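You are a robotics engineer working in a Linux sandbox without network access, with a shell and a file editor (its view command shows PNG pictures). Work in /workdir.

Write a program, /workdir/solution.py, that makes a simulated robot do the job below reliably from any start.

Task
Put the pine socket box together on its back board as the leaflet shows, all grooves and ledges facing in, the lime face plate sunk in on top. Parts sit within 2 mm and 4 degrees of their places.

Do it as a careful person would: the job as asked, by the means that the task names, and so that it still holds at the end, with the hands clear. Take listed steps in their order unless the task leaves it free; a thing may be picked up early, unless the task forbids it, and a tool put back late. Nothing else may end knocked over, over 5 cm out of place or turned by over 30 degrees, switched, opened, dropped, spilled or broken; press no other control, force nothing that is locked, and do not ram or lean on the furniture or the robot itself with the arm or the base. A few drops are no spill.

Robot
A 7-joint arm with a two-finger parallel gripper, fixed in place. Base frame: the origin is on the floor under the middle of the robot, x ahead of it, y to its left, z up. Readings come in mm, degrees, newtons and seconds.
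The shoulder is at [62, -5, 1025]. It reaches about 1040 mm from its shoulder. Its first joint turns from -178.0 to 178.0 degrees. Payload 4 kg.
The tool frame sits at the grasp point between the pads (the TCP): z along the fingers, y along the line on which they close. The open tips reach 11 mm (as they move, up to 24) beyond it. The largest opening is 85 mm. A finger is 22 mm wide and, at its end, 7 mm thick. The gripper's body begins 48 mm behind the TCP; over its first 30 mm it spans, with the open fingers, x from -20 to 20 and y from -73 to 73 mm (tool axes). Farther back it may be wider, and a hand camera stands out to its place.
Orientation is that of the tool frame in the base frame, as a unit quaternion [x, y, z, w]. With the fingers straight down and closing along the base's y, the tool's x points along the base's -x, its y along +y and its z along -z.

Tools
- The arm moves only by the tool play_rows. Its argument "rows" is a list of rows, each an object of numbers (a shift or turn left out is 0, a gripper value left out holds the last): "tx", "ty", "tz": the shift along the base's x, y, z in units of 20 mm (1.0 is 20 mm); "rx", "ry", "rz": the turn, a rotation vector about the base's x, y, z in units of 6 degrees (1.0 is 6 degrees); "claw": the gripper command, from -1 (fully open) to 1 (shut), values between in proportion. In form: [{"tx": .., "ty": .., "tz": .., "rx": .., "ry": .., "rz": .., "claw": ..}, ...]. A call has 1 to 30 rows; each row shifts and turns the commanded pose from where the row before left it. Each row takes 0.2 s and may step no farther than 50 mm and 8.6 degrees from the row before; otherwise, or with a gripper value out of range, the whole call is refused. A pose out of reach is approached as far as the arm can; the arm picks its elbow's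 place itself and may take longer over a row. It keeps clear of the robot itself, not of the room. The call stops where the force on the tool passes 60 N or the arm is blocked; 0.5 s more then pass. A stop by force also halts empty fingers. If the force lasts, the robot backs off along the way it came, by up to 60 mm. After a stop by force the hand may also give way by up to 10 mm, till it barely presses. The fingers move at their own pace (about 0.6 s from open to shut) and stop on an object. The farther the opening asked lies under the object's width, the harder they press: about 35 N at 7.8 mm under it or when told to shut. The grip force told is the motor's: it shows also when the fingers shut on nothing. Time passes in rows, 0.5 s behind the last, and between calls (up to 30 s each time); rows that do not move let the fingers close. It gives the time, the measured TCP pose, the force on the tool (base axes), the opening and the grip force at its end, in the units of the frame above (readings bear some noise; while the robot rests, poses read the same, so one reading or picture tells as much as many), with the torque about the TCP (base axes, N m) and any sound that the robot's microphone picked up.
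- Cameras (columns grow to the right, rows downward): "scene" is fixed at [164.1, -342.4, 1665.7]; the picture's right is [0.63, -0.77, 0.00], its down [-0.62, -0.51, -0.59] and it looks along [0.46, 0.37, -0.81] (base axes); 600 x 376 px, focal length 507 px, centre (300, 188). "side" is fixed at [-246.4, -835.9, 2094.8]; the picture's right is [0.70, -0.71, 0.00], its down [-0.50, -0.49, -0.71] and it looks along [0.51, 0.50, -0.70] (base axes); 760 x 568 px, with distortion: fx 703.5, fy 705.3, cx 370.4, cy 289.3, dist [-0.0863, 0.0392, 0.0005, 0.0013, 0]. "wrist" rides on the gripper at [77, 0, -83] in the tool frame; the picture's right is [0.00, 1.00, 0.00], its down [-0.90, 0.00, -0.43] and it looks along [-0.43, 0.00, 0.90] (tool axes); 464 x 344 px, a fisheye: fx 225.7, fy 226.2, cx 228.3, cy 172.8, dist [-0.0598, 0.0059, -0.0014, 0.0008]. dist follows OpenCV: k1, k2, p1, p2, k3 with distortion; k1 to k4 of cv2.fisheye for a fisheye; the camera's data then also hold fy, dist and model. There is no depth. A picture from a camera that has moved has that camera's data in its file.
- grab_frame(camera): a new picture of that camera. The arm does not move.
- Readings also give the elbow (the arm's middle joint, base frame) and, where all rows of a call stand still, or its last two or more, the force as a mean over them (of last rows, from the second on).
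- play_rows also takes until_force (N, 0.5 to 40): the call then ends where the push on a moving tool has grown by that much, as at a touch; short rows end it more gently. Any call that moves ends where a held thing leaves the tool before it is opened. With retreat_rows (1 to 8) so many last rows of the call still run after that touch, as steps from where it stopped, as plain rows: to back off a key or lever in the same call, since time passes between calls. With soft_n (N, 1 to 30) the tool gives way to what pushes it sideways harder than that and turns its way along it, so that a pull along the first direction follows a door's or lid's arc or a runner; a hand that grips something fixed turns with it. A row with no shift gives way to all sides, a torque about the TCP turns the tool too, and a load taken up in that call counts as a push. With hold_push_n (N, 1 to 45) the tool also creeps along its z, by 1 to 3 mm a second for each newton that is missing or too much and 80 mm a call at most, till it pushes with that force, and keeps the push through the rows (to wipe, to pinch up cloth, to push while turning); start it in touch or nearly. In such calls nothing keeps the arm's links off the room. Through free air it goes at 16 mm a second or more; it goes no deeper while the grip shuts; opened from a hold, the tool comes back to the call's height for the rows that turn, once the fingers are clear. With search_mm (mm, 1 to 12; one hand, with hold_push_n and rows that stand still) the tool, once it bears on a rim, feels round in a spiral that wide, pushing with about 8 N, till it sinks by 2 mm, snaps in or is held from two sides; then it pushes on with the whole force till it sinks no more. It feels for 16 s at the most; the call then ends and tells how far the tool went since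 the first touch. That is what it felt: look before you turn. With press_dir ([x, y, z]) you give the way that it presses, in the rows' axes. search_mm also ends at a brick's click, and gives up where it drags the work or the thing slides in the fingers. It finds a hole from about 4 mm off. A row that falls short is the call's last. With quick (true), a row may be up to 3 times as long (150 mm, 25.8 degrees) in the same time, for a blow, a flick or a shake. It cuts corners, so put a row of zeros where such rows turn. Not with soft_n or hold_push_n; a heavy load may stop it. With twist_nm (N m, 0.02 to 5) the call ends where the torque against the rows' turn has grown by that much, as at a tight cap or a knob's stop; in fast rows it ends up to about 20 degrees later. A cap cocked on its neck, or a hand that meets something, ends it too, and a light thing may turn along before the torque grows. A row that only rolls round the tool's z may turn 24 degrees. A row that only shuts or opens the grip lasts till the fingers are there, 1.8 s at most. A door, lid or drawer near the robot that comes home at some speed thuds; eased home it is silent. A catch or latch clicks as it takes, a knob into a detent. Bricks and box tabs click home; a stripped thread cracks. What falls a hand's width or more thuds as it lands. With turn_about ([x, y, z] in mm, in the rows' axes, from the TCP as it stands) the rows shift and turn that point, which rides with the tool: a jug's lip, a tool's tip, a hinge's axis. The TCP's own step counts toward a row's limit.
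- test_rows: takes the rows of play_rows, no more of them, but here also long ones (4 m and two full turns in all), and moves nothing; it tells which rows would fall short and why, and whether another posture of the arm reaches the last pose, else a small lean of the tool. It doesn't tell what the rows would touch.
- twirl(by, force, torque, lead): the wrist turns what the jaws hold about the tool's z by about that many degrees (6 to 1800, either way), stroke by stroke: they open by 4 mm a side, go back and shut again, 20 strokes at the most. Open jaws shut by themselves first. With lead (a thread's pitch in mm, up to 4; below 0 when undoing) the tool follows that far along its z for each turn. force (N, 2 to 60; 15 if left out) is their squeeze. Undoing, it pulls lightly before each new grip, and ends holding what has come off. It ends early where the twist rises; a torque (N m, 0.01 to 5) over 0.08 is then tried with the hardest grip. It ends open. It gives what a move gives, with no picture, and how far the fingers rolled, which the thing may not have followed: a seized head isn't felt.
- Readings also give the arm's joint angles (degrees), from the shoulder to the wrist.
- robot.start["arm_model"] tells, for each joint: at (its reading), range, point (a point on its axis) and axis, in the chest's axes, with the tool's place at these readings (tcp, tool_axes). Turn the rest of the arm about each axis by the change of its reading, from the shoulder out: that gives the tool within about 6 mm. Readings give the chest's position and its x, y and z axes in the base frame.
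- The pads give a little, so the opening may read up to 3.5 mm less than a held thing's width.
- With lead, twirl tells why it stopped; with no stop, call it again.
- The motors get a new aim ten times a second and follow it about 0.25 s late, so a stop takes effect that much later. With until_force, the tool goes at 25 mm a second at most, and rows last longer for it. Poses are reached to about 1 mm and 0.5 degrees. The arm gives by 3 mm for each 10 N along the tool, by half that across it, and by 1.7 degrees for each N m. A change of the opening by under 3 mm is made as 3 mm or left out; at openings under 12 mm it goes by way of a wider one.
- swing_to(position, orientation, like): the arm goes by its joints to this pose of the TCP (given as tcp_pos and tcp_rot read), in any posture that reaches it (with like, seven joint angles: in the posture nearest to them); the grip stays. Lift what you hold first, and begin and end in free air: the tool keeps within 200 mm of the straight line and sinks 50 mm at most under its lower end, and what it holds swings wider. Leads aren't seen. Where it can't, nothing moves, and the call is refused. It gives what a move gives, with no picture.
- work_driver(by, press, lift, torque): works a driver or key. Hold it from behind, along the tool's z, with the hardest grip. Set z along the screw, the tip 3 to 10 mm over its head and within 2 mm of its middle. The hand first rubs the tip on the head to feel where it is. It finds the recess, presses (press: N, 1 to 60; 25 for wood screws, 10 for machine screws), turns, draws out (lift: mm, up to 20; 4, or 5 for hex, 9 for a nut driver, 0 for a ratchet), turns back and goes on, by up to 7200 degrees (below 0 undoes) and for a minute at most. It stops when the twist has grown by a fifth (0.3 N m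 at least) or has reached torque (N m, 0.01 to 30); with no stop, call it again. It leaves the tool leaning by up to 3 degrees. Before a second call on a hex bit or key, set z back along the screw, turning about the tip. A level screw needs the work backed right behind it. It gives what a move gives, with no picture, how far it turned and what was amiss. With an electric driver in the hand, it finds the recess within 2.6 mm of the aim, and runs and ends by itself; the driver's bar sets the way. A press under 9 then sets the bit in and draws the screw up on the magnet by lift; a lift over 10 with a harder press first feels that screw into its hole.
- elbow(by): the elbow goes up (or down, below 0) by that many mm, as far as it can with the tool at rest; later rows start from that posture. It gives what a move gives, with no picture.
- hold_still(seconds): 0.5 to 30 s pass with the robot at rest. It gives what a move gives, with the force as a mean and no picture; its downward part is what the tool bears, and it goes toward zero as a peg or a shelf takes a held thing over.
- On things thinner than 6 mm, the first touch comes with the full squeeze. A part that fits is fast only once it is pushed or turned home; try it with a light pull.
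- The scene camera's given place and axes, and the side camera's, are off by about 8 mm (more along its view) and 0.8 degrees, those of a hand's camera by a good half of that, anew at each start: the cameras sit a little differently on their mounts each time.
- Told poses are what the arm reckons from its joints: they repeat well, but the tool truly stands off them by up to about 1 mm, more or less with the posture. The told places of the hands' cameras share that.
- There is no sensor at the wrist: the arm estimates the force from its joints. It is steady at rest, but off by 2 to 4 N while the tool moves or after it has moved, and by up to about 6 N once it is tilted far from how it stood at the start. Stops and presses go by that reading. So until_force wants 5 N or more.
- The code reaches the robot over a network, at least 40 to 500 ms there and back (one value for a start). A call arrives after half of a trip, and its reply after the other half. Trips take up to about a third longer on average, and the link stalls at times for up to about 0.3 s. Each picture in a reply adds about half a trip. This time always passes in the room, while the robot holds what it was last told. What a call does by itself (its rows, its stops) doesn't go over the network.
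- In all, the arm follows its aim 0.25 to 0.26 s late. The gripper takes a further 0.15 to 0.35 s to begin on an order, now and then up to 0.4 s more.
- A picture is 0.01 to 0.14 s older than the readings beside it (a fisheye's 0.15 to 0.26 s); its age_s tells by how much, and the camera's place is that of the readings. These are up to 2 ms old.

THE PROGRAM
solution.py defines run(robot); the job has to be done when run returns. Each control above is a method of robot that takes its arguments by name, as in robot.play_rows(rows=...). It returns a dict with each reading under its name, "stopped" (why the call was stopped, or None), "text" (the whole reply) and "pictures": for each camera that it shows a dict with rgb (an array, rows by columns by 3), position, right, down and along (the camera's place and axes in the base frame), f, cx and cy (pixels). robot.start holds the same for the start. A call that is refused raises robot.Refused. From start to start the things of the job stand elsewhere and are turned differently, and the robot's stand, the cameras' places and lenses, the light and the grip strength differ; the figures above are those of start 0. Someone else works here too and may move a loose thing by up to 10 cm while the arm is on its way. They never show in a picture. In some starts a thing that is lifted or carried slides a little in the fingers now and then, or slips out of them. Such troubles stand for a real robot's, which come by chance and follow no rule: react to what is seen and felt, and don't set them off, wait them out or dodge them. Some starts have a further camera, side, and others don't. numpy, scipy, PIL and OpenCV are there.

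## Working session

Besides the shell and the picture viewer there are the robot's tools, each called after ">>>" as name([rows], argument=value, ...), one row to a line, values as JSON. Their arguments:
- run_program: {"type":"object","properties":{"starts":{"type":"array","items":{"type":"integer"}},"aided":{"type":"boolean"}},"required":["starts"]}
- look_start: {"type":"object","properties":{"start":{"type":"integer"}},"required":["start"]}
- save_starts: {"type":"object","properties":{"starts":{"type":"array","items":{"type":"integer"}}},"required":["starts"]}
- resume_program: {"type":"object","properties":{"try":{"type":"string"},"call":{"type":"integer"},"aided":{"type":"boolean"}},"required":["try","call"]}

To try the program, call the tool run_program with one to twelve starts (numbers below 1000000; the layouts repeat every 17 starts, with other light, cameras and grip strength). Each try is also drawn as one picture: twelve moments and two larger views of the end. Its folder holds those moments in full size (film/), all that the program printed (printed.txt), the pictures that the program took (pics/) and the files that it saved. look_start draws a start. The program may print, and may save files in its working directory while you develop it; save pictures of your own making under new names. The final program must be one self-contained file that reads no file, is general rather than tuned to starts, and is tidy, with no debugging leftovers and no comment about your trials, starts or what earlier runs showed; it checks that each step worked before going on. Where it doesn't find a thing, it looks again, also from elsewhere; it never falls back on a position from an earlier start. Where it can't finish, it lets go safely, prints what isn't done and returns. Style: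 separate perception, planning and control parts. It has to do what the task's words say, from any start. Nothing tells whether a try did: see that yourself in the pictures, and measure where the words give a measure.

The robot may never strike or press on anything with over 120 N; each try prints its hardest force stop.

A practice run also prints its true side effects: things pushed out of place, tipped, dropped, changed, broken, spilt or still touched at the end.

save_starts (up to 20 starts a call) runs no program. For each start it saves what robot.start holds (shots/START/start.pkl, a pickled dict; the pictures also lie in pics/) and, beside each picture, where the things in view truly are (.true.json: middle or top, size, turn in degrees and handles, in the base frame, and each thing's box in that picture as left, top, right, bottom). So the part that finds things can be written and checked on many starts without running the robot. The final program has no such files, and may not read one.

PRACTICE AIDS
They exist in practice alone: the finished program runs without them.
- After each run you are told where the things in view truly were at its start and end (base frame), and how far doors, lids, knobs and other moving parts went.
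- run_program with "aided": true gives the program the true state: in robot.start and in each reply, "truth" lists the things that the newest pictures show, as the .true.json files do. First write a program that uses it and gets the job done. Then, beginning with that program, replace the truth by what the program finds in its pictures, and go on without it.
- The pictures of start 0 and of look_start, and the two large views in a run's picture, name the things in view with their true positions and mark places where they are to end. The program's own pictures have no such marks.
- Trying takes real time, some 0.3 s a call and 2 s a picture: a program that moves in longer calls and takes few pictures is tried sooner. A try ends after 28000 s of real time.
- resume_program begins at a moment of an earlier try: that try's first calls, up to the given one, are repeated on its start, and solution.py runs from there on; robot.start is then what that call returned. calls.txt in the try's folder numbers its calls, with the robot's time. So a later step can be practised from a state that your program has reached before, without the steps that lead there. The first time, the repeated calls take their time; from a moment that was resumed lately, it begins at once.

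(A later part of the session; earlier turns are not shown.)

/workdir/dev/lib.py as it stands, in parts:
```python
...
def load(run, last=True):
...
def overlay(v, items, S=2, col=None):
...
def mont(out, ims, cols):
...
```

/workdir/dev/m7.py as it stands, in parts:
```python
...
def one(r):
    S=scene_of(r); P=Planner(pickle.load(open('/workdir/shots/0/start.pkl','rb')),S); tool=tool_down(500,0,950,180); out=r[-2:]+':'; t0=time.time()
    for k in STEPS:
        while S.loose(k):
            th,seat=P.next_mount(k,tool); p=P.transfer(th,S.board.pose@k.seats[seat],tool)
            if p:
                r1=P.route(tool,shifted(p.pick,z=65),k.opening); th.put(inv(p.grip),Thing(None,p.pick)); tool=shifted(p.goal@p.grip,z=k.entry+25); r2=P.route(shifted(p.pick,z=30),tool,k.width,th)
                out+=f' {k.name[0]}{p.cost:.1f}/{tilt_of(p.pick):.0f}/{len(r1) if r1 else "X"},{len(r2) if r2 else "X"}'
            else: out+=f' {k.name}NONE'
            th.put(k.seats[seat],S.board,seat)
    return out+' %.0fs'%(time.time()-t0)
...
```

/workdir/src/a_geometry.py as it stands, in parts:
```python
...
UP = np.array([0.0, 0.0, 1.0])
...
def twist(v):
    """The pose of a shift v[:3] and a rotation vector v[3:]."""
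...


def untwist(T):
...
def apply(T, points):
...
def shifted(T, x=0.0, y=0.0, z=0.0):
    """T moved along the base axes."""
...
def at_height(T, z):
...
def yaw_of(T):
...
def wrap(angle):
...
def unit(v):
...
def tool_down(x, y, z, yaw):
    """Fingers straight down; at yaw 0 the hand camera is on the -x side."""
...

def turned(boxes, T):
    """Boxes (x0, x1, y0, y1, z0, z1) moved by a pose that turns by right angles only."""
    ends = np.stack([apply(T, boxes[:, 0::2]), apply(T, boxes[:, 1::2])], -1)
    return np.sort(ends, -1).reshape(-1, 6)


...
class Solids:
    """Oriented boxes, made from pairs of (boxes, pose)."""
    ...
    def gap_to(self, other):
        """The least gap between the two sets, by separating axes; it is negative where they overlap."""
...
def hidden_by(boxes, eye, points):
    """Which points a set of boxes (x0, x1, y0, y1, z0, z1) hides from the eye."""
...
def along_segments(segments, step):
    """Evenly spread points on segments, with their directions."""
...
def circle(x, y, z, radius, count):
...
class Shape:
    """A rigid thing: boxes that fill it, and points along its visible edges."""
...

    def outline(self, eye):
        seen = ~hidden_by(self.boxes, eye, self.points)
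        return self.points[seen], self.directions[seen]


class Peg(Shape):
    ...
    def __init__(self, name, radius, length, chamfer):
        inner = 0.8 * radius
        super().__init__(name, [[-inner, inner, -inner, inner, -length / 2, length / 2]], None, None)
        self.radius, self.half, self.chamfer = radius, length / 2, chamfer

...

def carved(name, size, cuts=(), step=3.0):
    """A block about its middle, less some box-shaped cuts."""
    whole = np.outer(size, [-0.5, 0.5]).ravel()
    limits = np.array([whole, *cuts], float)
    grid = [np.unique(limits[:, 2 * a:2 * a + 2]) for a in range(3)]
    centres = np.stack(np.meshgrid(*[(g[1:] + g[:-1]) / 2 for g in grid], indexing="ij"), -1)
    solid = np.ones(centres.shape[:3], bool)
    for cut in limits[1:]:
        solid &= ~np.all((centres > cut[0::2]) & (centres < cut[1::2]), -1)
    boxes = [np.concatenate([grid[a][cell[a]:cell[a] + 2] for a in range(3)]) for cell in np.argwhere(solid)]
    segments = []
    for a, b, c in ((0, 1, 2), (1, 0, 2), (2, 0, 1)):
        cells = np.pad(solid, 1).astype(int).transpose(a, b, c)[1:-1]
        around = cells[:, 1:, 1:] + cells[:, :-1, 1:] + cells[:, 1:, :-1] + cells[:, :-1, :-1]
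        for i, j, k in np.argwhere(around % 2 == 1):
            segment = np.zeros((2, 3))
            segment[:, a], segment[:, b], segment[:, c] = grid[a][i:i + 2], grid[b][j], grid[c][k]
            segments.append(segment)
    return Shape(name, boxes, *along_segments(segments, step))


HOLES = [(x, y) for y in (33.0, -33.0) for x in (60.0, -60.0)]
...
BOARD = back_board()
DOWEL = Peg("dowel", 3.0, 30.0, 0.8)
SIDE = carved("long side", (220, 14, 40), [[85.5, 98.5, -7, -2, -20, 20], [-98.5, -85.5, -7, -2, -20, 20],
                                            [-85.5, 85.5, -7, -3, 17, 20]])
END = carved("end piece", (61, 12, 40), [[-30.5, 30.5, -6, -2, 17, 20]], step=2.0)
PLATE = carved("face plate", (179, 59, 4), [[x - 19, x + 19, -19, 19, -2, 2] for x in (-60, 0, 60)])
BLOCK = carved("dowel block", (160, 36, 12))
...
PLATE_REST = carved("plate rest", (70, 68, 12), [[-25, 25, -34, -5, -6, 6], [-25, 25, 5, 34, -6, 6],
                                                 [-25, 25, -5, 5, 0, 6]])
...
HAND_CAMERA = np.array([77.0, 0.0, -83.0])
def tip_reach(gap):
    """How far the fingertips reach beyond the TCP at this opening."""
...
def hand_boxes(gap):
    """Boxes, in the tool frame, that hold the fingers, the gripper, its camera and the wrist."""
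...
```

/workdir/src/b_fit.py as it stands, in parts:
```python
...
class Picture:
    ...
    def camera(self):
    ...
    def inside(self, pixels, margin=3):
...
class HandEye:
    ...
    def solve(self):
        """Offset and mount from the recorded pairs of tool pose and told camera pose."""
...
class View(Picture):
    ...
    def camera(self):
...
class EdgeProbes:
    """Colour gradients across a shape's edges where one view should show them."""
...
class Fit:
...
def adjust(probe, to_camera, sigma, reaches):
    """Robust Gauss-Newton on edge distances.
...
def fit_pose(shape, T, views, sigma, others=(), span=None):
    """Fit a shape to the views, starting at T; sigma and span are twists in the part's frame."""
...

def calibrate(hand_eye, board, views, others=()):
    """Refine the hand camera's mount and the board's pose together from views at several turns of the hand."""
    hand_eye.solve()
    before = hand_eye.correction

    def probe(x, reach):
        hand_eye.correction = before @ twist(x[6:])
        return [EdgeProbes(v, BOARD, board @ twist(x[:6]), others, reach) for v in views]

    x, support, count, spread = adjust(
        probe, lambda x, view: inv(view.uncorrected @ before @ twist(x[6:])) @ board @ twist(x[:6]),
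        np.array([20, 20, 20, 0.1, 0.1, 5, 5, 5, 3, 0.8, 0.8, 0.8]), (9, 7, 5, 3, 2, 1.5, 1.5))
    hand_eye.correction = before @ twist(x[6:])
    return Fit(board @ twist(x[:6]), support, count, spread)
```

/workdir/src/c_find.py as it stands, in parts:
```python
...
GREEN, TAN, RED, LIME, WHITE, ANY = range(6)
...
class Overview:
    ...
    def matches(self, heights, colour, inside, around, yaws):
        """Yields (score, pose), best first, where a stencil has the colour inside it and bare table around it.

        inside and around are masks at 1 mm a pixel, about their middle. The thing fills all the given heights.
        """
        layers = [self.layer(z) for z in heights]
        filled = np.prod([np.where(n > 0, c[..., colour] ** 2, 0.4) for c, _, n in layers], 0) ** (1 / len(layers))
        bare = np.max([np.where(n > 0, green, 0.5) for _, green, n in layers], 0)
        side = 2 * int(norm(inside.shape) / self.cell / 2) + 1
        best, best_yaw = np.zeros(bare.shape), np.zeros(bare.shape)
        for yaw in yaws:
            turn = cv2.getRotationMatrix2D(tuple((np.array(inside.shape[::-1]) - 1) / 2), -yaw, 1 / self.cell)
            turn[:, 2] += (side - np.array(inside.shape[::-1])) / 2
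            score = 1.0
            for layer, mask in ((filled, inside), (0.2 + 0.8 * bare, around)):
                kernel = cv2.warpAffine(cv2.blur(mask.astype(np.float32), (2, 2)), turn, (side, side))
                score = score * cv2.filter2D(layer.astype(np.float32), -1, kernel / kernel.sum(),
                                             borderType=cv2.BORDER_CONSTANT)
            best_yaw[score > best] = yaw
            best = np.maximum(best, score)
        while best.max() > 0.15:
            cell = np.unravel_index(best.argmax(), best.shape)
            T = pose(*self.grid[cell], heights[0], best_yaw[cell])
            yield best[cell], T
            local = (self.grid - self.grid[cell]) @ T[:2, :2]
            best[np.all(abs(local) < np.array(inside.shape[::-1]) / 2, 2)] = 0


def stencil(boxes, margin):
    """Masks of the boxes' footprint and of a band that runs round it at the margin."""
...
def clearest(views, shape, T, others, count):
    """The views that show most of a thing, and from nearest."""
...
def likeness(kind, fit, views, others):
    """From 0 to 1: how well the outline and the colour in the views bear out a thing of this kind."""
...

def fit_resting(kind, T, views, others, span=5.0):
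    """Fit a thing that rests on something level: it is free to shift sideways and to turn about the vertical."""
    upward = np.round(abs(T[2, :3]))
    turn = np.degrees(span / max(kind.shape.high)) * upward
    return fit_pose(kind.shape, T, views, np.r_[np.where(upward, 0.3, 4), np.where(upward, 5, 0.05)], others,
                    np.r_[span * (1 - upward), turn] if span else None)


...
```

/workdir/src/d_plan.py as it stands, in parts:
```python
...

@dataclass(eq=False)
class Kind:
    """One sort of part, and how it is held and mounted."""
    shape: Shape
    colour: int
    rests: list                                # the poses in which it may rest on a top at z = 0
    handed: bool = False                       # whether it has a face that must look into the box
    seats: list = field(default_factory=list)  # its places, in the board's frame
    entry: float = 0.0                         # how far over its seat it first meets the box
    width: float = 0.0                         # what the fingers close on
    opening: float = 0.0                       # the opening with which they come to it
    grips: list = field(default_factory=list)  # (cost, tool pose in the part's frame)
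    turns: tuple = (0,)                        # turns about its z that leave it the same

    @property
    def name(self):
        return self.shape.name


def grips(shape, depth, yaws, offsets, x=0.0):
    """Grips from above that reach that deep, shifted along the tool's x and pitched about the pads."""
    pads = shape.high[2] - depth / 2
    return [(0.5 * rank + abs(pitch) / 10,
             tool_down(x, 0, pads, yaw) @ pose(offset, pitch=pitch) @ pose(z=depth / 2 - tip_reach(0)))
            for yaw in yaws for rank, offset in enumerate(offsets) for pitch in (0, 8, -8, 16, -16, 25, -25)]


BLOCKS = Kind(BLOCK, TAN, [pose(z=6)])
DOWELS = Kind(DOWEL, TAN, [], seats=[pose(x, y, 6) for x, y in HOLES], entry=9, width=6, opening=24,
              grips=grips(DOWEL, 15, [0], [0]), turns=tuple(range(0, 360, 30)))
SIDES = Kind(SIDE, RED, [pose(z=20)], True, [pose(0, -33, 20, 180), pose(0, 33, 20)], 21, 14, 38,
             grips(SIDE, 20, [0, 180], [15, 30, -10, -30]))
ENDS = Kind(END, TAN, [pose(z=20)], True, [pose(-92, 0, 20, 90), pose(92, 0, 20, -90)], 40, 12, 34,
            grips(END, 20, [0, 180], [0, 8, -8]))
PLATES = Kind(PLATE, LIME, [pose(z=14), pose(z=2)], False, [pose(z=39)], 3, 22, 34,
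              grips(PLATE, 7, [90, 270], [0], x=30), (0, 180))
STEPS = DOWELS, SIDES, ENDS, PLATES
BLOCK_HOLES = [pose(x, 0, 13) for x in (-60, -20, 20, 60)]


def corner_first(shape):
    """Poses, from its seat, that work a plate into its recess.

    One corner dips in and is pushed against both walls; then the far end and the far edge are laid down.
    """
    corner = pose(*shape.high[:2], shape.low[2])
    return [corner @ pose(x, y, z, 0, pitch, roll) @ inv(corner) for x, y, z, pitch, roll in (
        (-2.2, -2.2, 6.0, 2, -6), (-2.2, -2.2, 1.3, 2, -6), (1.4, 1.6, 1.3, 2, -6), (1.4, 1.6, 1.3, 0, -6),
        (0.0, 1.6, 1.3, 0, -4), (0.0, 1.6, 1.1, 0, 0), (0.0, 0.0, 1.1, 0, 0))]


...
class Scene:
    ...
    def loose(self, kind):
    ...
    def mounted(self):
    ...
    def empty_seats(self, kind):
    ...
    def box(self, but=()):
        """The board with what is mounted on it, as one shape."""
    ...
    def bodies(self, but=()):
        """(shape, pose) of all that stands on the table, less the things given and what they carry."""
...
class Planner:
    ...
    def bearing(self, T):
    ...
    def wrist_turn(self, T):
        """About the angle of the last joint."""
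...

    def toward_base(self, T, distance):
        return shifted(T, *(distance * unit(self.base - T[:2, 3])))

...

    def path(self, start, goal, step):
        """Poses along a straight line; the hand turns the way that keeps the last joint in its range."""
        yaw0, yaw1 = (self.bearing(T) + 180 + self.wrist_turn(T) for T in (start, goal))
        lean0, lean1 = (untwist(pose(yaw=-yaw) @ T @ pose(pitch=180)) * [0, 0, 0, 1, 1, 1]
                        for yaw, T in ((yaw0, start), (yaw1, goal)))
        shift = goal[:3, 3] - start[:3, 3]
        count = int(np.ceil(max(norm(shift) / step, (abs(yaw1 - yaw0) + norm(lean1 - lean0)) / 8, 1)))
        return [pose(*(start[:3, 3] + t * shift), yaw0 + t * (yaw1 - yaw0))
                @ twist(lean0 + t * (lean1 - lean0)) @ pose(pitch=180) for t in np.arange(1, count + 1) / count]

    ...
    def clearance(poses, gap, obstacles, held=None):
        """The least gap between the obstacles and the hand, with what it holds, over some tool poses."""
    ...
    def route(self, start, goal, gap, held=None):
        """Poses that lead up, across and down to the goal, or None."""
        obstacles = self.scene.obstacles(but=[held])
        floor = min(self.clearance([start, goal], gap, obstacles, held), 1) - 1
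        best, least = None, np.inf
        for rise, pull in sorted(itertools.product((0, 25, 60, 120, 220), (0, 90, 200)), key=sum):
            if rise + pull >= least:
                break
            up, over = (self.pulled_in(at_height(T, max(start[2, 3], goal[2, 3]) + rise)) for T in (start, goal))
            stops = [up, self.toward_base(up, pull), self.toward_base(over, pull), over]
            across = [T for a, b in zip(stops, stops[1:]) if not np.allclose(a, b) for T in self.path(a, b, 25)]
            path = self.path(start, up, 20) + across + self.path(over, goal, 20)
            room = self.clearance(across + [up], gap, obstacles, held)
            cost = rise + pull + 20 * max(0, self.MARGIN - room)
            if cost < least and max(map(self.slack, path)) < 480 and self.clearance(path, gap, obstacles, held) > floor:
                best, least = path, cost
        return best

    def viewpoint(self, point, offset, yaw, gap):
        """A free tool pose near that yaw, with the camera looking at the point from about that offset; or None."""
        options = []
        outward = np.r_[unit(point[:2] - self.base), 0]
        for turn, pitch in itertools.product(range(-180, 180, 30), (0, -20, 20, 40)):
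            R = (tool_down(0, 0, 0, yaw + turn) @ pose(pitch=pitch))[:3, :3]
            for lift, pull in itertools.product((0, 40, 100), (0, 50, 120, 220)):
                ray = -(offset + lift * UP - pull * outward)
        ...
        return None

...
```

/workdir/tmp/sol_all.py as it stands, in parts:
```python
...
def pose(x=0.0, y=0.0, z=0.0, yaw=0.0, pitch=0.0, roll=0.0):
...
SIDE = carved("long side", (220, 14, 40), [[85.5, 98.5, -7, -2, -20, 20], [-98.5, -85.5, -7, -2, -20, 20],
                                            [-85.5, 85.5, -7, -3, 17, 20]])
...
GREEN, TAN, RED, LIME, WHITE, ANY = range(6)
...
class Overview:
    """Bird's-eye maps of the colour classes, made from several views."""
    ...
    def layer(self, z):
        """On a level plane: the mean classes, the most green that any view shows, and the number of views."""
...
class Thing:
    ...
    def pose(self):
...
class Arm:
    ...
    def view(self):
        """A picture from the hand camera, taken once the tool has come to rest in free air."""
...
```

>>> run_program(starts=[35])

```text
start 35: the program ran to its end; ended at 204 s after 160 calls; force stops 0; side effects: none; picture: runs/014_start35/film.png
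truly, at the start (base frame, mm): dowel middle [453.0, 77.0, 759.0], turned -92.0 degrees; dowel middle [451.0, 37.0, 759.0], turned -92.0 degrees; dowel middle [450.0, -3.0, 759.0], turned -92.0 degrees; dowel middle [448.0, -43.0, 759.0], turned -92.0 degrees; long side middle [593.0, -225.0, 760.0], turned 12.0 degrees; end piece middle [393.0, 166.0, 760.0], turned 29.0 degrees; long side middle [567.0, -342.0, 760.0], turned 146.0 degrees; end piece middle [388.0, -84.0, 760.0], turned 163.0 degrees; lime face plate middle [434.0, 366.0, 754.0], turned -90.0 degrees; clip-in blank middle [500.0, -452.0, 748.0], turned -86.0 degrees; clip-in switch middle [405.0, -452.0, 750.0], turned -93.0 degrees; clip-in switch middle [310.0, -452.0, 750.0], turned -85.0 degrees; clip-in switch middle [500.0, -517.0, 750.0], turned -90.0 degrees; clip-in switch middle [405.0, -517.0, 750.0], turned -96.0 degrees; clip-in switch middle [310.0, -517.0, 750.0], turned -87.0 degrees; back board middle [570.0, -25.0, 749.0], turned -90.0 degrees
truly, at the end (base frame, mm): dowel middle [453.0, 77.0, 759.0], turned -92.0 degrees; dowel middle [451.0, 37.0, 759.0], turned -92.0 degrees; dowel middle [450.0, -3.0, 759.0], turned -92.0 degrees; dowel middle [448.0, -43.0, 759.0], turned -92.0 degrees; long side middle [593.0, -225.0, 760.0], turned 12.0 degrees; end piece middle [393.0, 166.0, 760.0], turned 29.0 degrees; long side middle [567.0, -342.0, 760.0], turned 146.0 degrees; end piece middle [388.0, -84.0, 760.0], turned 163.0 degrees; lime face plate middle [434.0, 366.0, 754.0], turned -90.0 degrees; back board middle [570.0, -25.0, 749.0], turned -90.0 degrees; dowel block middle [451.0, 17.0, 746.0], turned -92.0 degrees; socket box leaflet middle [681.0, 335.0, 873.0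], turned -90.0 degrees; plate rest middle [434.0, 366.0, 746.0], turned -90.0 degrees
[-35.2, 27.2, 0.7, 79.3, -0.6, 73.5, -11.6]
[-3.3, 44.4, -12.3, 68.6, 9.2, 68.0, -9.5]
down 1.5
   x -0.6 -0.7 -0.8 -0.6 -0.6 -0.5 -0.7 -0.3 -0.4 -1.0 -0.9 -0.6 -0.6 -0.6
   y 0.3 0.4 0.5 0.4 0.3 0.5 0.4 0.4 0.7 0.3 0.2 0.2 0.4 0.5
   z -0.4 -0.7 -0.5 -0.8 -0.4 -0.7 -0.2 -0.9 -0.6 -0.2 -0.9 -0.7 -0.9 -0.5
   w -0.5 -0.5 -0.5 -0.5 -0.5 -0.5 -0.5 -0.5 -0.5 -0.5 -0.5 -0.5 -0.5 -0.5
y .3
   x -0.6 -0.6 -1.2 -1.2 -1.2 -0.3 -0.7 -0.7 -0.3 -0.3 -1.3 -1.3 -0.6 -0.6
   y 0.2 -0.1 0.2 -0.1 -0.4 -0.0 0.6 0.9 0.4 0.6 0.5 0.8 0.1 0.4
   z -0.5 -0.5 -0.4 -0.4 -0.4 -0.3 -0.3 -0.3 -0.4 -0.4 -0.3 -0.3 -0.3 -0.3
   w -0.5 -0.5 -0.5 -0.5 -0.5 -0.5 -0.5 -0.5 -0.5 -0.5 -0.5 -0.5 -0.5 -0.5
x .3
   x -0.9 -1.2 -0.7 -1.0 -1.3 -0.8 -1.2 -0.9 -0.6 -0.3 -0.5 -0.2 -0.9 -0.6
   y 0.4 0.4 0.2 0.2 0.2 0.2 0.1 0.2 0.1 0.1 -0.4 -0.3 0.4 0.4
   z -0.3 -0.3 -0.9 -1.0 -1.0 -0.6 -0.6 -0.6 -0.6 -0.6 -0.7 -0.7 -0.7 -0.7
   w -0.5 -0.5 -0.5 -0.5 -0.5 -0.5 -0.5 -0.5 -0.5 -0.5 -0.5 -0.5 -0.5 -0.5
cycle
   x -0.4 -1.1 -1.4 -0.5 -0.8 -0.8 -0.3 -0.2 -0.6 -0.4 -0.4 -0.5 -0.7 -0.6
   y 0.5 0.5 0.4 -0.3 -0.3 -0.4 0.0 0.0 -0.1 0.2 0.0 0.2 0.1 0.1
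   z -1.1 -1.0 -0.7 -0.9 -1.1 -0.8 -1.0 -0.9 -0.7 -0.7 -0.3 -0.7 -1.3 -0.2
   w -0.5 -0.5 -0.5 -0.5 -0.5 -0.5 -0.5 -0.5 -0.5 -0.5 -0.5 -0.5 -0.5 -0.5
still
   x -0.6 -0.6 -0.6 -0.6 -0.6 -0.6 -0.6 -0.6
   y 0.0 0.0 0.0 0.0 0.0 0.0 0.0 0.0
   z -0.2 -0.2 -0.2 -0.2 -0.2 -0.2 -0.2 -0.2
   w -0.5 -0.5 -0.5 -0.5 -0.5 -0.5 -0.5 -0.5
big
   x -0.5 -0.9 -0.5 -1.0 -0.9 -0.6 -0.3 -0.5 -0.7 -0.6 -0.5 -0.5 -0.7 -0.5
   y 0.0 -0.2 0.3 0.7 0.1 0.5 0.1 0.1 0.4 0.2 0.3 0.2 0.3 0.4
   z -1.0 -0.7 -0.7 -0.4 -0.5 -0.5 -0.8 -0.7 -0.8 -0.8 -0.9 -0.4 -0.4 -0.6
   w -0.5 -0.3 -0.3 -0.3 -0.3 -0.3 -0.3 -0.3 -0.3 -0.3 -0.3 -0.3 -0.3 -0.3
```

```bash
cd /workdir/dev && cat > m9.py <<'EOF'
from lib import *
V=load('013_start41'); W=load('013_start40')
a=pose(603.9,-378.5,758.5,-3.5); b=pose(658.2,-299.4,759.5,-10.9)
ims=[overlay(V[57],[(SIDE,a)],1),overlay(W[75],[(SIDE,b)],1),overlay(W[76],[(SIDE,b)],1)]
for vs,T in(([V[57]],a),(W[75:77],b)):
    o=Overview(vs,T[:2,3]-[170,80],T[:2,3]+[170,80],cell=.75)
    L=[o.layer(z) for z in (778,749)]
    im=np.dstack([np.where(L[0][2]>0,L[0][1],.5),np.where(L[1][2]>0,L[1][0][...,RED],.4),np.where(L[0][2]>0,L[0][0][...,RED],.4)])
    ims.append(cv2.resize((im*255).astype(np.uint8),(464,344)))
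mont('../tmp/a.png',ims,3)
EOF
python3 m9.py
```

```text
(no output)
```

View /workdir/tmp/a.png

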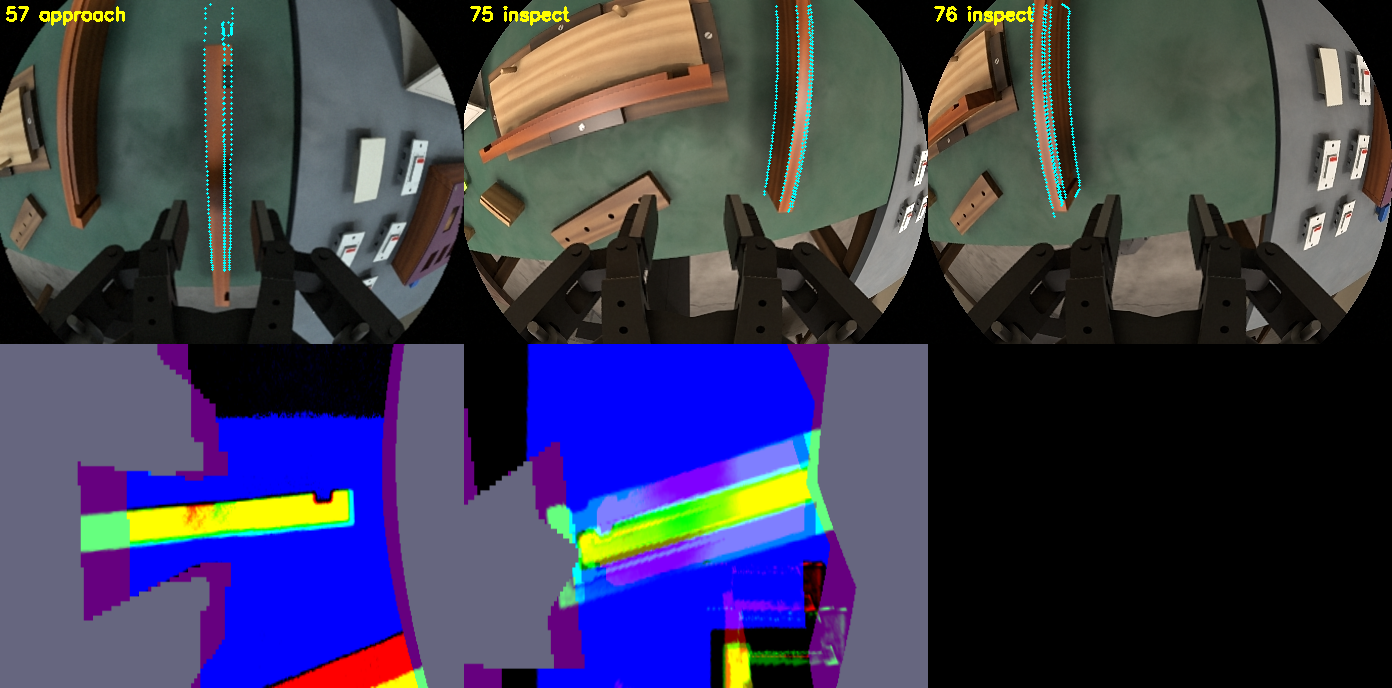

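```bash
cd /workdir && python3 - <<'EOF'
def sub(p, pairs):
    s=open(p).read()
    for a,b in pairs:
        assert a in s, (p,a)
        s=s.replace(a,b)
    open(p,'w').write(s)
def between(p, a, b, new):
    s=open(p).read(); i=s.index(a); j=s.index(b,i) if b else len(s)
    open(p,'w').write(s[:i]+new+s[j:])

sub('src/a_geometry.py', [('''def turned(boxes, T):''','''# The six ways up of a box, and the half turns that leave a box where it is.
FACES = [pose(), pose(roll=90), pose(pitch=90), pose(roll=-90), pose(pitch=-90), pose(roll=180)]
HALF_TURNS = [pose(), pose(yaw=180), pose(pitch=180), pose(roll=180)]


def face_of(T):
    """Which way up a thing lies, or None if it leans."""
    face = max(FACES, key=lambda option: option[2, :3] @ T[2, :3])
    return face if face[2, :3] @ T[2, :3] > np.cos(np.radians(2)) else None


def turned(boxes, T):'''),
('''    def outline(self, eye):
        seen = ~hidden_by(self.boxes, eye, self.points)''','''    def resting(self, face, z):
        """The pose over the origin in which it lies that way up on a top at height z."""
        return at_height(face, z - apply(face, self.corners)[:, 2].min())

    def outline(self, eye):
        seen = ~hidden_by(self.boxes, eye, self.points)'''),
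('''        inner = 0.8 * radius
        super().__init__(name, [[-inner, inner, -inner, inner, -length / 2, length / 2]], None, None)
''','''        super().__init__(name, [[-radius, radius, -radius, radius, -length / 2, length / 2]], None, None)
        self.boxes = self.boxes * [0.68, 0.68, 0.68, 0.68, 1, 1]
'''),
('def carved(name, size, cuts=(), step=3.0):\n    """A block about its middle, less some box-shaped cuts."""',
 'def carved(name, size, cuts=(), step=3.0, marks=()):\n    """A block about its middle, less some box-shaped cuts; marks are further edges on it."""'),
('    return Shape(name, boxes, *along_segments(segments, step))','    return Shape(name, boxes, *(np.concatenate(p) for p in zip(along_segments(segments, step), *marks)))'),
('''                                            [-85.5, 85.5, -7, -3, 17, 20]])''','''                                            [-85.5, 85.5, -7, -3, 17, 20]],
              marks=[circle(x, 0, -20, 3.2, 10) for x in (60, -60)])'''),
])

between('src/b_fit.py','def calibrate(',None,'''def calibrate(hand_eye, board, views):
    """Refine the hand camera's mount and the board's pose together from views at several turns of the hand.

    The board is first fitted in each view alone; how these fits differ gives a first value of the camera's shift.
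    """
    hand_eye.solve()
    fits = [fit_pose(BOARD, board, [view], (6, 6, 6, 1, 1, 2), span=(16, 16, 8, 0, 0, 2)) for view in views]
    weights = np.repeat([fit.support ** 6 for fit in fits], 3)
    design = np.vstack([np.c_[np.eye(3), -view.camera[:3, :3]] for view in views]) * weights[:, None]
    seen = np.concatenate([(fit.pose - board)[:3, 3] for fit in fits]) * weights
    shifts = np.linalg.solve(design.T @ design + np.diag([0.001] * 3 + [0.05] * 3), design.T @ seen)
    board = shifted(board, *shifts[:3]) @ pose(yaw=np.median([yaw_of(inv(board) @ fit.pose) for fit in fits]))
    before = hand_eye.correction @ pose(*shifts[3:])

    def probe(x, reach):
        hand_eye.correction = before @ twist(x[6:])
        return [EdgeProbes(v, BOARD, board @ twist(x[:6]), (), reach) for v in views]

    x, support, count, spread = adjust(
        probe, lambda x, view: inv(view.uncorrected @ before @ twist(x[6:])) @ board @ twist(x[:6]),
        np.array([20, 20, 20, 0.02, 0.02, 5, 5, 5, 3, 0.8, 0.8, 0.8]), (6, 4, 3, 2, 2, 1.5, 1.5))
    hand_eye.correction = before @ twist(x[6:])
    return Fit(board @ twist(x[:6]), support, count, spread)
''')

between('src/c_find.py','        layers = [self.layer(z) for z in heights]','        while best.max()','''        classes, greens, counts = zip(*(self.layer(z) for z in heights))
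        seen = (np.min(counts, 0) > 0).astype(np.float32)
        filled = np.prod([0.7 * c[..., colour] + 0.3 * c[..., ANY] for c in classes], 0) ** (2 / len(heights))
        bare = 0.2 + 0.8 * np.max(greens, 0)
        side = 2 * int(norm(inside.shape) / self.cell / 2) + 1
        best, best_yaw = np.zeros(bare.shape), np.zeros(bare.shape)
        for yaw in yaws:
            turn = cv2.getRotationMatrix2D(tuple((np.array(inside.shape[::-1]) - 1) / 2), -yaw, 1 / self.cell)
            turn[:, 2] += (side - np.array(inside.shape[::-1])) / 2
            score = 1.0
            for layer, mask in ((filled, inside), (bare, around)):
                kernel = cv2.warpAffine(cv2.blur(mask.astype(np.float32), (2, 2)), turn, (side, side))
                total, share = (cv2.filter2D(values.astype(np.float32), -1, kernel / kernel.sum(),
                                             borderType=cv2.BORDER_CONSTANT) for values in (layer * seen, seen))
                score = score * total / np.maximum(0.9 * share + 0.1, 0.6)
            best_yaw[score > best] = yaw
            best = np.maximum(best, score)
''')
between('src/c_find.py','def fit_resting(',None,'''def fit_lying(kind, T, views, others, span=5.0):
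    """Fit a thing near T. If it lies level, it can only shift sideways and turn about the vertical."""
    turn = np.degrees(span / max(kind.shape.high))
    if face_of(T) is None:
        return fit_pose(kind.shape, T, views, (3, 3, 3, 3, 3, 3), others, span=(span, span, span, 0, 0, 0))
    upward = np.round(abs(T[2, :3]))
    return fit_pose(kind.shape, T, views, np.r_[np.where(upward, 0.3, 4), np.where(upward, 5, 0.02)], others,
                    np.r_[span * (1 - upward), turn * upward])


def best_fit(kind, T, views, others, turns=(), span=5.0):
    """(likeness, pose) of a thing near T, which may also be shifted along its length or turned by one of turns."""
    def trial(start, reach):
        fit = fit_lying(kind, start, views, others, reach)
        return likeness(kind, fit, views, others), fit.pose

    best = trial(T, span)
    shifts = [pose(x) for x in (-24, -12, 12, 24)] if kind.shape is SIDE and abs(T[2, 0]) < 0.7 else []
    for moves, reach, lead in ((turns, 2.0, 0.0), (shifts, 6.5, 0.02), (turns if shifts else (), 2.0, 0.0)):
        rival = max((trial(best[1] @ move, reach) for move in moves), key=lambda match: match[0], default=best)
        best = rival if rival[0] > best[0] + lead else best
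    return best


def find_things(kind, rest, views, region, others, count, turns=()):
    """(likeness, pose) of things of a kind, best first, apart from each other and from the other things.

    rest is the pose in which such a thing would lie over the origin.
    """
    boxes = turned(kind.shape.boxes, rest)
    top, bottom = boxes[:, 5].max(), boxes[:, 4].min()
    overview = Overview(views, *region, others=others)
    yaws = np.arange(0, 180, np.clip(200 / boxes[:, :4].max(), 2, 10))
    proposals = overview.matches([top - 1, (top + 3 * bottom) / 4], kind.colour, *stencil(boxes, 2.5), yaws)
    found = []
    for _, T in itertools.islice(proposals, count + 2):
        T = at_height(T, 0) @ rest
        found.append(best_fit(kind, T, clearest(views, kind.shape, T, others, 4), others, turns, 7.0))
    taken, kept = [(shape.hull, T) for shape, T in others if shape is not PLATE_REST], []
    for score, T in sorted(found, key=lambda match: -match[0]):
        if Solids([(kind.shape.hull, T)]).gap_to(Solids(taken)) > -3:
            taken.append((kind.shape.hull, T))
            kept.append((score, T))
    return kept
''')

between('src/d_plan.py','@dataclass(eq=False)\nclass Kind:','def corner_first','''@dataclass
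class Grip:
    tool: np.ndarray  # the tool's pose in the part's frame
    width: float      # what the fingers close on
    cost: float

    @property
    def opening(self):
        return min(self.width + (18 if self.width < 10 else 24 if self.width < 20 else 14), 85)


@dataclass(eq=False)
class Kind:
    """One sort of part, and how it is held and mounted."""
    shape: Shape
    colour: int
    faces: list                                # the ways up in which it can lie on the table
    same: list                                 # the turns that leave it the same
    seats: list = field(default_factory=list)  # its places, in the board's frame
    entry: float = 0.0                         # how far over its seat it first meets the box
    grips: list = field(default_factory=list)

    @property
    def name(self):
        return self.shape.name

    @property
    def handed(self):
        """Whether it has a face that must look into the box."""
        return len(self.same) == 1


def top_grips(shape, width, depth, yaws, offsets, x=0.0, cost=0.0):
    """Grips from above that reach that deep, shifted along the tool's x and pitched about the pads."""
    pads = shape.high[2] - depth / 2
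    return [Grip(tool_down(x, 0, pads, yaw) @ pose(offset, pitch=pitch) @ pose(z=depth / 2 - tip_reach(width)),
                 width, cost + 0.5 * rank + abs(pitch) / 10)
            for yaw in yaws for rank, offset in enumerate(offsets) for pitch in (0, 8, -8, 16, -16, 25, -25)]


def side_grip(width, closing, approach, tip, cost):
    """The grip that closes along one direction and comes along another, with the fingertips at tip."""
    T = np.eye(4)
    T[:3, :3] = np.column_stack([np.cross(closing, approach), closing, approach])
    T[:3, 3] = tip - tip_reach(width) * approach
    return Grip(T, width, cost)


def turning_grips(shape):
    """Grips from all round, square or at 45 degrees, with which a part that lies wrongly can be stood up."""
    found = []
    for axis, sign, angle in itertools.product(range(3), (1, -1), np.radians(range(0, 360, 45))):
        closing = sign * np.eye(3)[axis]
        approach = np.roll([0, np.cos(angle), np.sin(angle)], axis).round(6)
        if np.count_nonzero(approach) == 1:
            depth = np.minimum(shape.high - 2, 20 - shape.high)
        else:
            depth = np.minimum(shape.high - 10, 0)
        grip = side_grip(shape.size[axis], closing, approach, np.sign(approach) * depth, 5)
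        body = Solids([(hand_boxes(0)[:3], grip.tool)])
        if grip.width < 65 and body.gap_to(Solids([(shape.hull, pose())])) > 4:
            found.append(grip)
    return found


def lying_dowel_grips():
    """The dowel across the tips, and in one corner of the pads, from where it can be turned upright."""
    across, slanted = np.array([0, 1.0, 0]), unit(np.array([1.0, 0, -1.0]))
    return [side_grip(6, across, np.eye(3)[0], np.array([2.3, 0, 0]), 3)] + [
        side_grip(6, sign * across, slanted, np.array([-5.5, 0, 3.0]), 5) for sign in (1, -1)]


BLOCKS = Kind(BLOCK, TAN, FACES[:1], HALF_TURNS[:2])
DOWELS = Kind(DOWEL, TAN, FACES[2:3], [T @ pose(yaw=yaw) for T in HALF_TURNS[::2] for yaw in range(0, 360, 30)],
              [pose(x, y, 6) for x, y in HOLES], 9, top_grips(DOWEL, 6, 15, [0], [0]) + lying_dowel_grips())
SIDES = Kind(SIDE, RED, FACES, [pose()], [pose(0, -33, 20, 180), pose(0, 33, 20)], 21,
             top_grips(SIDE, 14, 20, [0, 180], [15, 30, -10, -30]) + turning_grips(SIDE))
ENDS = Kind(END, TAN, FACES, [pose()], [pose(-92, 0, 20, 90), pose(92, 0, 20, -90)], 40,
            top_grips(END, 12, 20, [0, 180], [0, 8, -8]) + turning_grips(END))
PLATES = Kind(PLATE, LIME, FACES[:1], HALF_TURNS, [pose(z=39)], 3,
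              top_grips(PLATE, 22, 7, [90, 270], [0], 30) + top_grips(PLATE, 22, 3.3, [90, 270], [0], 30, cost=3))
STEPS = DOWELS, SIDES, ENDS, PLATES
BLOCK_HOLES = [pose(x, 0, 13) for x in (-60, -20, 20, 60)]


''')
between('src/d_plan.py','@dataclass\nclass Transfer:','    def toward_base','''@dataclass
class Transfer:
    """How to take a thing to a goal."""
    cost: float
    thing: Thing
    grip: Grip
    pick: np.ndarray   # the tool's pose when the fingers close
    same: np.ndarray   # the turn of the thing's frame, one that leaves it the same, in which the grip is meant
    goal: np.ndarray   # the pose of that frame at the end
    final: bool        # False if the goal is only a spot on the table, for a new grip


class Planner:
    """Finds tool poses and ways between them that are in reach and clear of the scene."""

    HOVER = 65.0
    MARGIN = 18.0

    def __init__(self, start, scene):
        self.scene = scene
        model = start["arm_model"]
        joints = np.array(model["point"])
        self.base = joints[0, :2] + start["chest position"][:2]
        self.shoulder = np.r_[self.base, joints[1, 2] + start["chest position"][2]]
        self.upper_arm, self.forearm = norm(joints[3] - joints[1]), norm(joints[5] - joints[3])
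        self.hand_length = norm(joints[5] - model["tcp"])

    # ---- the arm's reach

    def wrist(self, T):
        return T[:3, 3] - self.hand_length * T[:3, 2] - self.shoulder

    def slack(self, T):
        """How much farther the arm could stretch at this pose."""
        return self.upper_arm + self.forearm - 9 - norm(self.wrist(T))

    def posture(self, T):
        """With the elbow up: the lean of the upper arm, the bend of the wrist and the turn of the last joint."""
        wrist = self.wrist(T)
        along = min((self.upper_arm ** 2 - self.forearm ** 2 + wrist @ wrist) / (2 * norm(wrist)), self.upper_arm)
        out = unit(wrist)
        elbow = along * out + np.sqrt(self.upper_arm ** 2 - along ** 2) * unit(UP - out * out[2])
        x, y, z = unit(wrist - elbow) @ T[:3, :3]
        return np.degrees([np.arctan2(elbow[:2] @ unit(wrist[:2]), elbow[2]), np.arccos(z), np.arctan2(y, x)])

    def strain(self, T):
        """A cost for nearing the arm's limits; infinite beyond them."""
        slack = self.slack(T)
        lean, bend, turn = self.posture(T)
        if not 0 < slack < 440 or lean < 8 or not 22 < bend < 110 or abs(turn) > 165:
            return np.inf
        return max(0, 25 - slack) / 10 + max(0, abs(turn) - 140) / 20 + max(0, 16 - lean) / 8

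    def heading(self, T):
        """The tool's yaw, counted so that it runs on evenly over the range of the last joint."""
        near = np.degrees(np.arctan2(*self.wrist(T)[1::-1])) + 180 + self.posture(T)[2]
        return near + wrap(yaw_of(T) - near)

''')
sub('src/d_plan.py',[("yaw0, yaw1 = (self.bearing(T) + 180 + self.wrist_turn(T) for T in (start, goal))","yaw0, yaw1 = self.heading(start), self.heading(goal)"),
('''            cost = rise + pull + 20 * max(0, self.MARGIN - room)
            if cost < least and max(map(self.slack, path)) < 480 and self.clearance(path, gap, obstacles, held) > floor:''',
'''            cost = rise + pull + 20 * max(0, self.MARGIN - room) + 150 * sum(np.isinf(self.strain(T)) for T in path)
            if cost < least and self.clearance(path, gap, obstacles, held) > floor:'''),
("self.path(a, b, 25)]","self.path(a, b, step)]"),
("        best, least = None, np.inf\n        for rise","        step = 18 if held else 30\n        best, least = None, np.inf\n        for rise"),
("    def path(self, start","    # ---- ways through free air\n\n    def path(self, start")])
between('src/d_plan.py','    def viewpoint(',None,'''    def viewpoint(self, points, offset, yaw, gap):
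        """A free tool pose near that yaw, with the camera looking at the points from about that offset; or None."""
        options, middle = [], points.mean(0)
        outward = np.r_[unit(middle[:2] - self.base), 0]
        for turn, pitch in itertools.product(range(-180, 180, 30), (0, -20, 20, 40)):
            R = tool_down(0, 0, 0, yaw + turn) @ pose(pitch=pitch)
            for lift, pull in itertools.product((0, -40, 40, 100), (0, -50, 50, 120, 220)):
                eye = middle + offset + lift * UP - pull * outward
                x, y, z = ((points - eye) @ R[:3, :3]).T
                aside = np.degrees([np.arctan2(-x, z), np.arctan2(y, np.hypot(x, z))]).T - [10, 0]
                options.append((np.square(aside / [16, 35]).sum(1).max() + abs(turn) / 90 + abs(pitch) / 40
                                + (abs(lift) + abs(pull)) / 40, shifted(R, *(eye - apply(R, HAND_CAMERA)))))
        obstacles = self.scene.obstacles()
        for cost, T in sorted(((cost + self.strain(T), T) for cost, T in options), key=lambda option: option[0]):
            if np.isfinite(cost) and self.clearance([T], gap, obstacles) > self.MARGIN:
                return T
        return None

    # ---- grips

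    def station_cost(self, T, gap, rise, obstacles):
        """The cost of working at a tool pose and of coming down to it from that high."""
        if T[2, 2] > -0.6:
            return np.inf
        poses = [T, shifted(T, z=rise / 2), shifted(T, z=rise)]
        strain = max(map(self.strain, poses[::2]))
        room = self.clearance(poses, gap, obstacles) if np.isfinite(strain) else -np.inf
        return strain + max(0, 6 - room) / 2 + 2 * max(0, 1 - room) if room > -0.8 else np.inf

    def placing(self, kind, grip, goal, obstacles):
        """(cost, pose) of the best way round to mount a part at the goal with this grip."""
        options = []
        for same in kind.same:
            T = goal @ same @ grip.tool
            off_centre = norm((apply(T, HAND_CAMERA) - self.scene.board.pose[:3, 3])[:2])
            options.append((self.station_cost(T, grip.width + 14, kind.entry + 30, obstacles) + off_centre / 100,
                            goal @ same))
        return min(options, key=lambda option: option[0])

    def picking(self, thing, grip, tool, obstacles):
        """(cost, tool pose, turn of the thing's frame) of the best way to take a thing with this grip.

        Where it can't be taken squarely, the hand leans and the closing pads right it.
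        """
        pads = pose(z=tip_reach(0) - 10)
        for leans in ((0,), (10, -10), (18, -18)) if thing.kind.handed and grip.width < 20 else ((0,),):
            options = []
            for same, lean in itertools.product(thing.kind.same, leans):
                T = thing.pose @ same @ grip.tool @ pads @ pose(roll=lean) @ inv(pads)
                cost = self.station_cost(T, grip.opening, self.HOVER, obstacles) + 0.6 * abs(lean)
                change = norm(untwist(inv(tool) @ T)[3:]) if np.isfinite(cost) else 0
                options.append((cost + change / 400 + 0.3 * (change > 4), T, same))
            best = min(options, key=lambda option: option[0])
            if np.isfinite(best[0]):
                break
        return best

    def transfer(self, thing, goal, tool):
        """The cheapest transfer of a thing straight to its seat, the tool being where it is; or None."""
        obstacles = self.scene.obstacles(but=[thing])
        best = None
        for grip in sorted(thing.kind.grips, key=lambda option: option.cost):
            if best and grip.cost >= best.cost:
                break
            place_cost, placed = self.placing(thing.kind, grip, goal, obstacles)
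            if np.isfinite(place_cost):
                pick_cost, pick, same = self.picking(thing, grip, tool, obstacles)
                if grip.cost + pick_cost + place_cost < (best.cost if best else np.inf):
                    best = Transfer(grip.cost + pick_cost + place_cost, thing, grip, pick, same, placed, True)
        return best

    def free_spots(self, thing):
        """Points on the bare table, well in reach, with the most room all round; the best first."""
        table, T = self.scene.table
        obstacles = Solids([(shape.hull, at) for shape, at in self.scene.bodies(but=[thing])])
        edge = thing.kind.shape.high.max() / 2 + 35
        spots = apply(T, [(x, y, 0) for x, y in itertools.product(
            *(np.arange(edge - half, half - edge, 20) for half in table.high[:2]))])
        column = np.array([[-1.0, 1, -1, 1, 0, 200]])
        worth = np.array([min(Solids([(column, pose(*p))]).gap_to(obstacles), 110) - norm(p - thing.pose[:3, 3]) / 10
                          - abs(norm(p[:2] - self.base) - 500) / 5 for p in spots])
        while np.isfinite(worth.max()):
            spot = spots[worth.argmax()]
            yield spot
            worth[norm(spots - spot, axis=1) < 70] = -np.inf

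    def lying_poses(self, thing, spot):
        """The poses in which a thing could be put down at a spot."""
        shape, (table, T) = thing.kind.shape, self.scene.table
        others = Solids([(other.hull, at) for other, at in self.scene.bodies(but=[thing])])
        poses = [pose(*spot, yaw) @ shape.resting(face, 0) for face in thing.kind.faces for yaw in range(0, 360, 45)]
        return [at for at in poses if Solids([(shape.hull, at)]).gap_to(others) > 12
                and np.all(abs(apply(inv(T) @ at, shape.corners))[:, :2] < table.high[:2] - 10)]

    def regrip(self, thing, goal, tool, spot):
        """The first of the cheapest chain of transfers that reaches the seat by way of poses at a spot; or None."""
        kind, obstacles = thing.kind, self.scene.obstacles(but=[thing])
        poses = self.lying_poses(thing, spot)
        poses = [T @ same for T in poses for same in kind.same if abs((T @ same)[2, 1]) < 0.1 or kind.handed]
        if not poses:
            return None
        costs = np.array([[self.station_cost(T @ grip.tool, grip.opening, self.HOVER, obstacles)
                           for grip in kind.grips] for T in poses])
        gripping = np.array([grip.cost for grip in kind.grips])
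        seating = np.array([self.placing(kind, grip, goal, obstacles)[0] for grip in kind.grips])
        held = seating
        for _ in range(4):
            onward = (costs + gripping + held).min(1).reshape(-1, 1 if kind.handed else 4)
            via = costs + np.repeat(onward.min(1), onward.shape[1])[:, None] + 3
            held = np.minimum(seating, via.min(0))
        best = None
        for grip, column in zip(kind.grips, via.T):
            if grip.cost + column.min() < (best.cost if best else np.inf):
                pick_cost, pick, same = self.picking(thing, grip, tool, obstacles)
                if grip.cost + pick_cost + column.min() < (best.cost if best else np.inf):
                    best = Transfer(grip.cost + pick_cost + column.min(), thing, grip, pick, same,
                                    poses[column.argmin()], False)
        return best

    def toward(self, thing, goal, tool):
        """The transfer to make next: to the seat, or to a spot on the table if that makes the rest easier."""
        plans = [self.transfer(thing, goal, tool)]
        if not plans[0] or plans[0].cost > 8:
            for spot in itertools.islice(self.free_spots(thing), 5):
                plans.append(self.regrip(thing, goal, tool, spot))
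                if any(plans) and len(plans) > 2:
                    break
        return min(filter(None, plans), key=lambda plan: plan.cost, default=None)

    def next_mount(self, kind, tool):
        """(thing, seat) to do next, such that the other things of the kind also suit the seats that are left."""
        things, seats = self.scene.loose(kind), self.scene.empty_seats(kind)
        if not kind.handed:
            return min(things, key=lambda thing: thing.carrier is not None), seats[0]
        plans = [[self.transfer(t, self.scene.board.pose @ kind.seats[s], tool) for s in seats] for t in things]
        costs = np.array([[plan.cost if plan else 100 for plan in row] for row in plans])
        row, column = min(zip(*linear_sum_assignment(costs)), key=lambda pair: costs[pair])
        return things[row], seats[column]
''')
s=open('dev/m7.py').read()
s=s.replace("p=P.transfer(th,S.board.pose@k.seats[seat],tool)","p=P.toward(th,S.board.pose@k.seats[seat],tool)").replace("k.opening","p.grip.opening").replace("inv(p.grip)","inv(p.grip.tool)").replace("p.goal@p.grip","p.goal@p.grip.tool").replace("k.width","p.grip.width").replace("{p.cost:.1f}/","{p.cost:.0f}{\"\" if p.final else \"R\"}/")
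open('dev/m7.py','w').write(s)
EOF
cd dev && OMP_NUM_THREADS=1 python3 m7.py | cut -c1-3,50-; python3 - <<'EOF'
from lib import *
import pickle
for s in (0,5,7,10,15,9):
    d=pickle.load(open(f'/workdir/shots/{s}/start.pkl','rb')); P=Planner(d,None); T=pose(*d['tcp_pos'])@pose(pitch=180); print(P.posture(T),d['joint angles'],P.heading(T))
print([len(k.grips) for k in STEPS])
EOF
```

```text
17:0/11,13 l2/0/13,38 e2/0/21,22 e10/19/19,31 f2/0/20,33 8s
18:0/12,16 l2/0/18,20 e2/0/10,18 e2/0/24,23 f2/0/21,34 3s
19:/0/13,17 l3/8/14,22 e2/0/13,36 e10R/45/20,33 f2/0/20,28 6s
20:/13,16 l1/0/25,31 e2/0/10,24 e4/16/14,17 f2/0/22,32 3s
21:/12,17 l2/8/14,20 e2/8/15,21 e2/0/14,15 f2/0/25,31 2s
22:0/15,34 l2/0/35,21 e2/0/17,32 e2/0/10,11 f2/0/18,29 2s
23:/0/17,35 l3/8/16,15 e2/0/18,33 e3/8/20,21 f3/8/22,29 3s
24:/0/16,21 l2/0/12,19 e3/8/32,25 e7/8/10,23 f2/0/18,32 3s
25:/12,16 l2/8/13,22 e2/8/12,21 e6/16/13,16 f2/0/22,34 3s
26:8/12,14 l3/8/11,21 e2/0/14,24 e2/0/24,20 f2/0/20,33 3s
27:0/14,21 l15/18/8,10 e2/0/17,37 e2/0/13,21 f2/0/19,31 6s
28:0/12,18 l2/0/15,19 e2/8/10,21 e4/8/14,18 f2/0/23,34 2s
29:/0/11,15 l2/8/11,20 e2/0/8,17 end pieceNONE f2/0/25,36 12s
30:/0/16,23 l4/25/16,18 e2/0/17,21 e6/0/13,26 f2/0/24,32 4s
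31:/13,17 l2/0/38,43 e2/0/10,19 e2/0/18,30 f2/0/20,28 3s
32:0/15,20 l2/8/14,19 e2/0/9,22 end pieceNONE f3/0/33,37 11s
33:0/11,14 l1/0/12,36 e3/8/25,18 e3/0/18,24 f2/0/17,30 3s
[ 20.93  69.01 142.87] [22.3, 22.6, -21.1, 89.4, 8.5, 69.6, 135.2] 360.0
[  16.76   65.81 -126.83] [-52.7, 16.8, 0.9, 97.5, -0.3, 65.8, -126.3] 1.4210854715202004e-14
[  17.76   68.69 -126.44] [-53.6, 17.8, 0.4, 93.6, -0.2, 68.7, -126.1] 1.4210854715202004e-14
[ 15.29  79.36 128.54] [49.6, 15.4, -2.2, 85.3, 0.6, 79.4, 128.1] 360.0
[  19.96   65.76 -116.1 ] [-62.1, 19.9, 2.8, 94.3, -1.1, 65.9, -114.9] 0.0
[ 15.93  82.85 163.18] [-21.3, 26.1, -60.5, 79.8, 22.5, 86.9, 142.3] 360.0
[10, 80, 90, 28]
```

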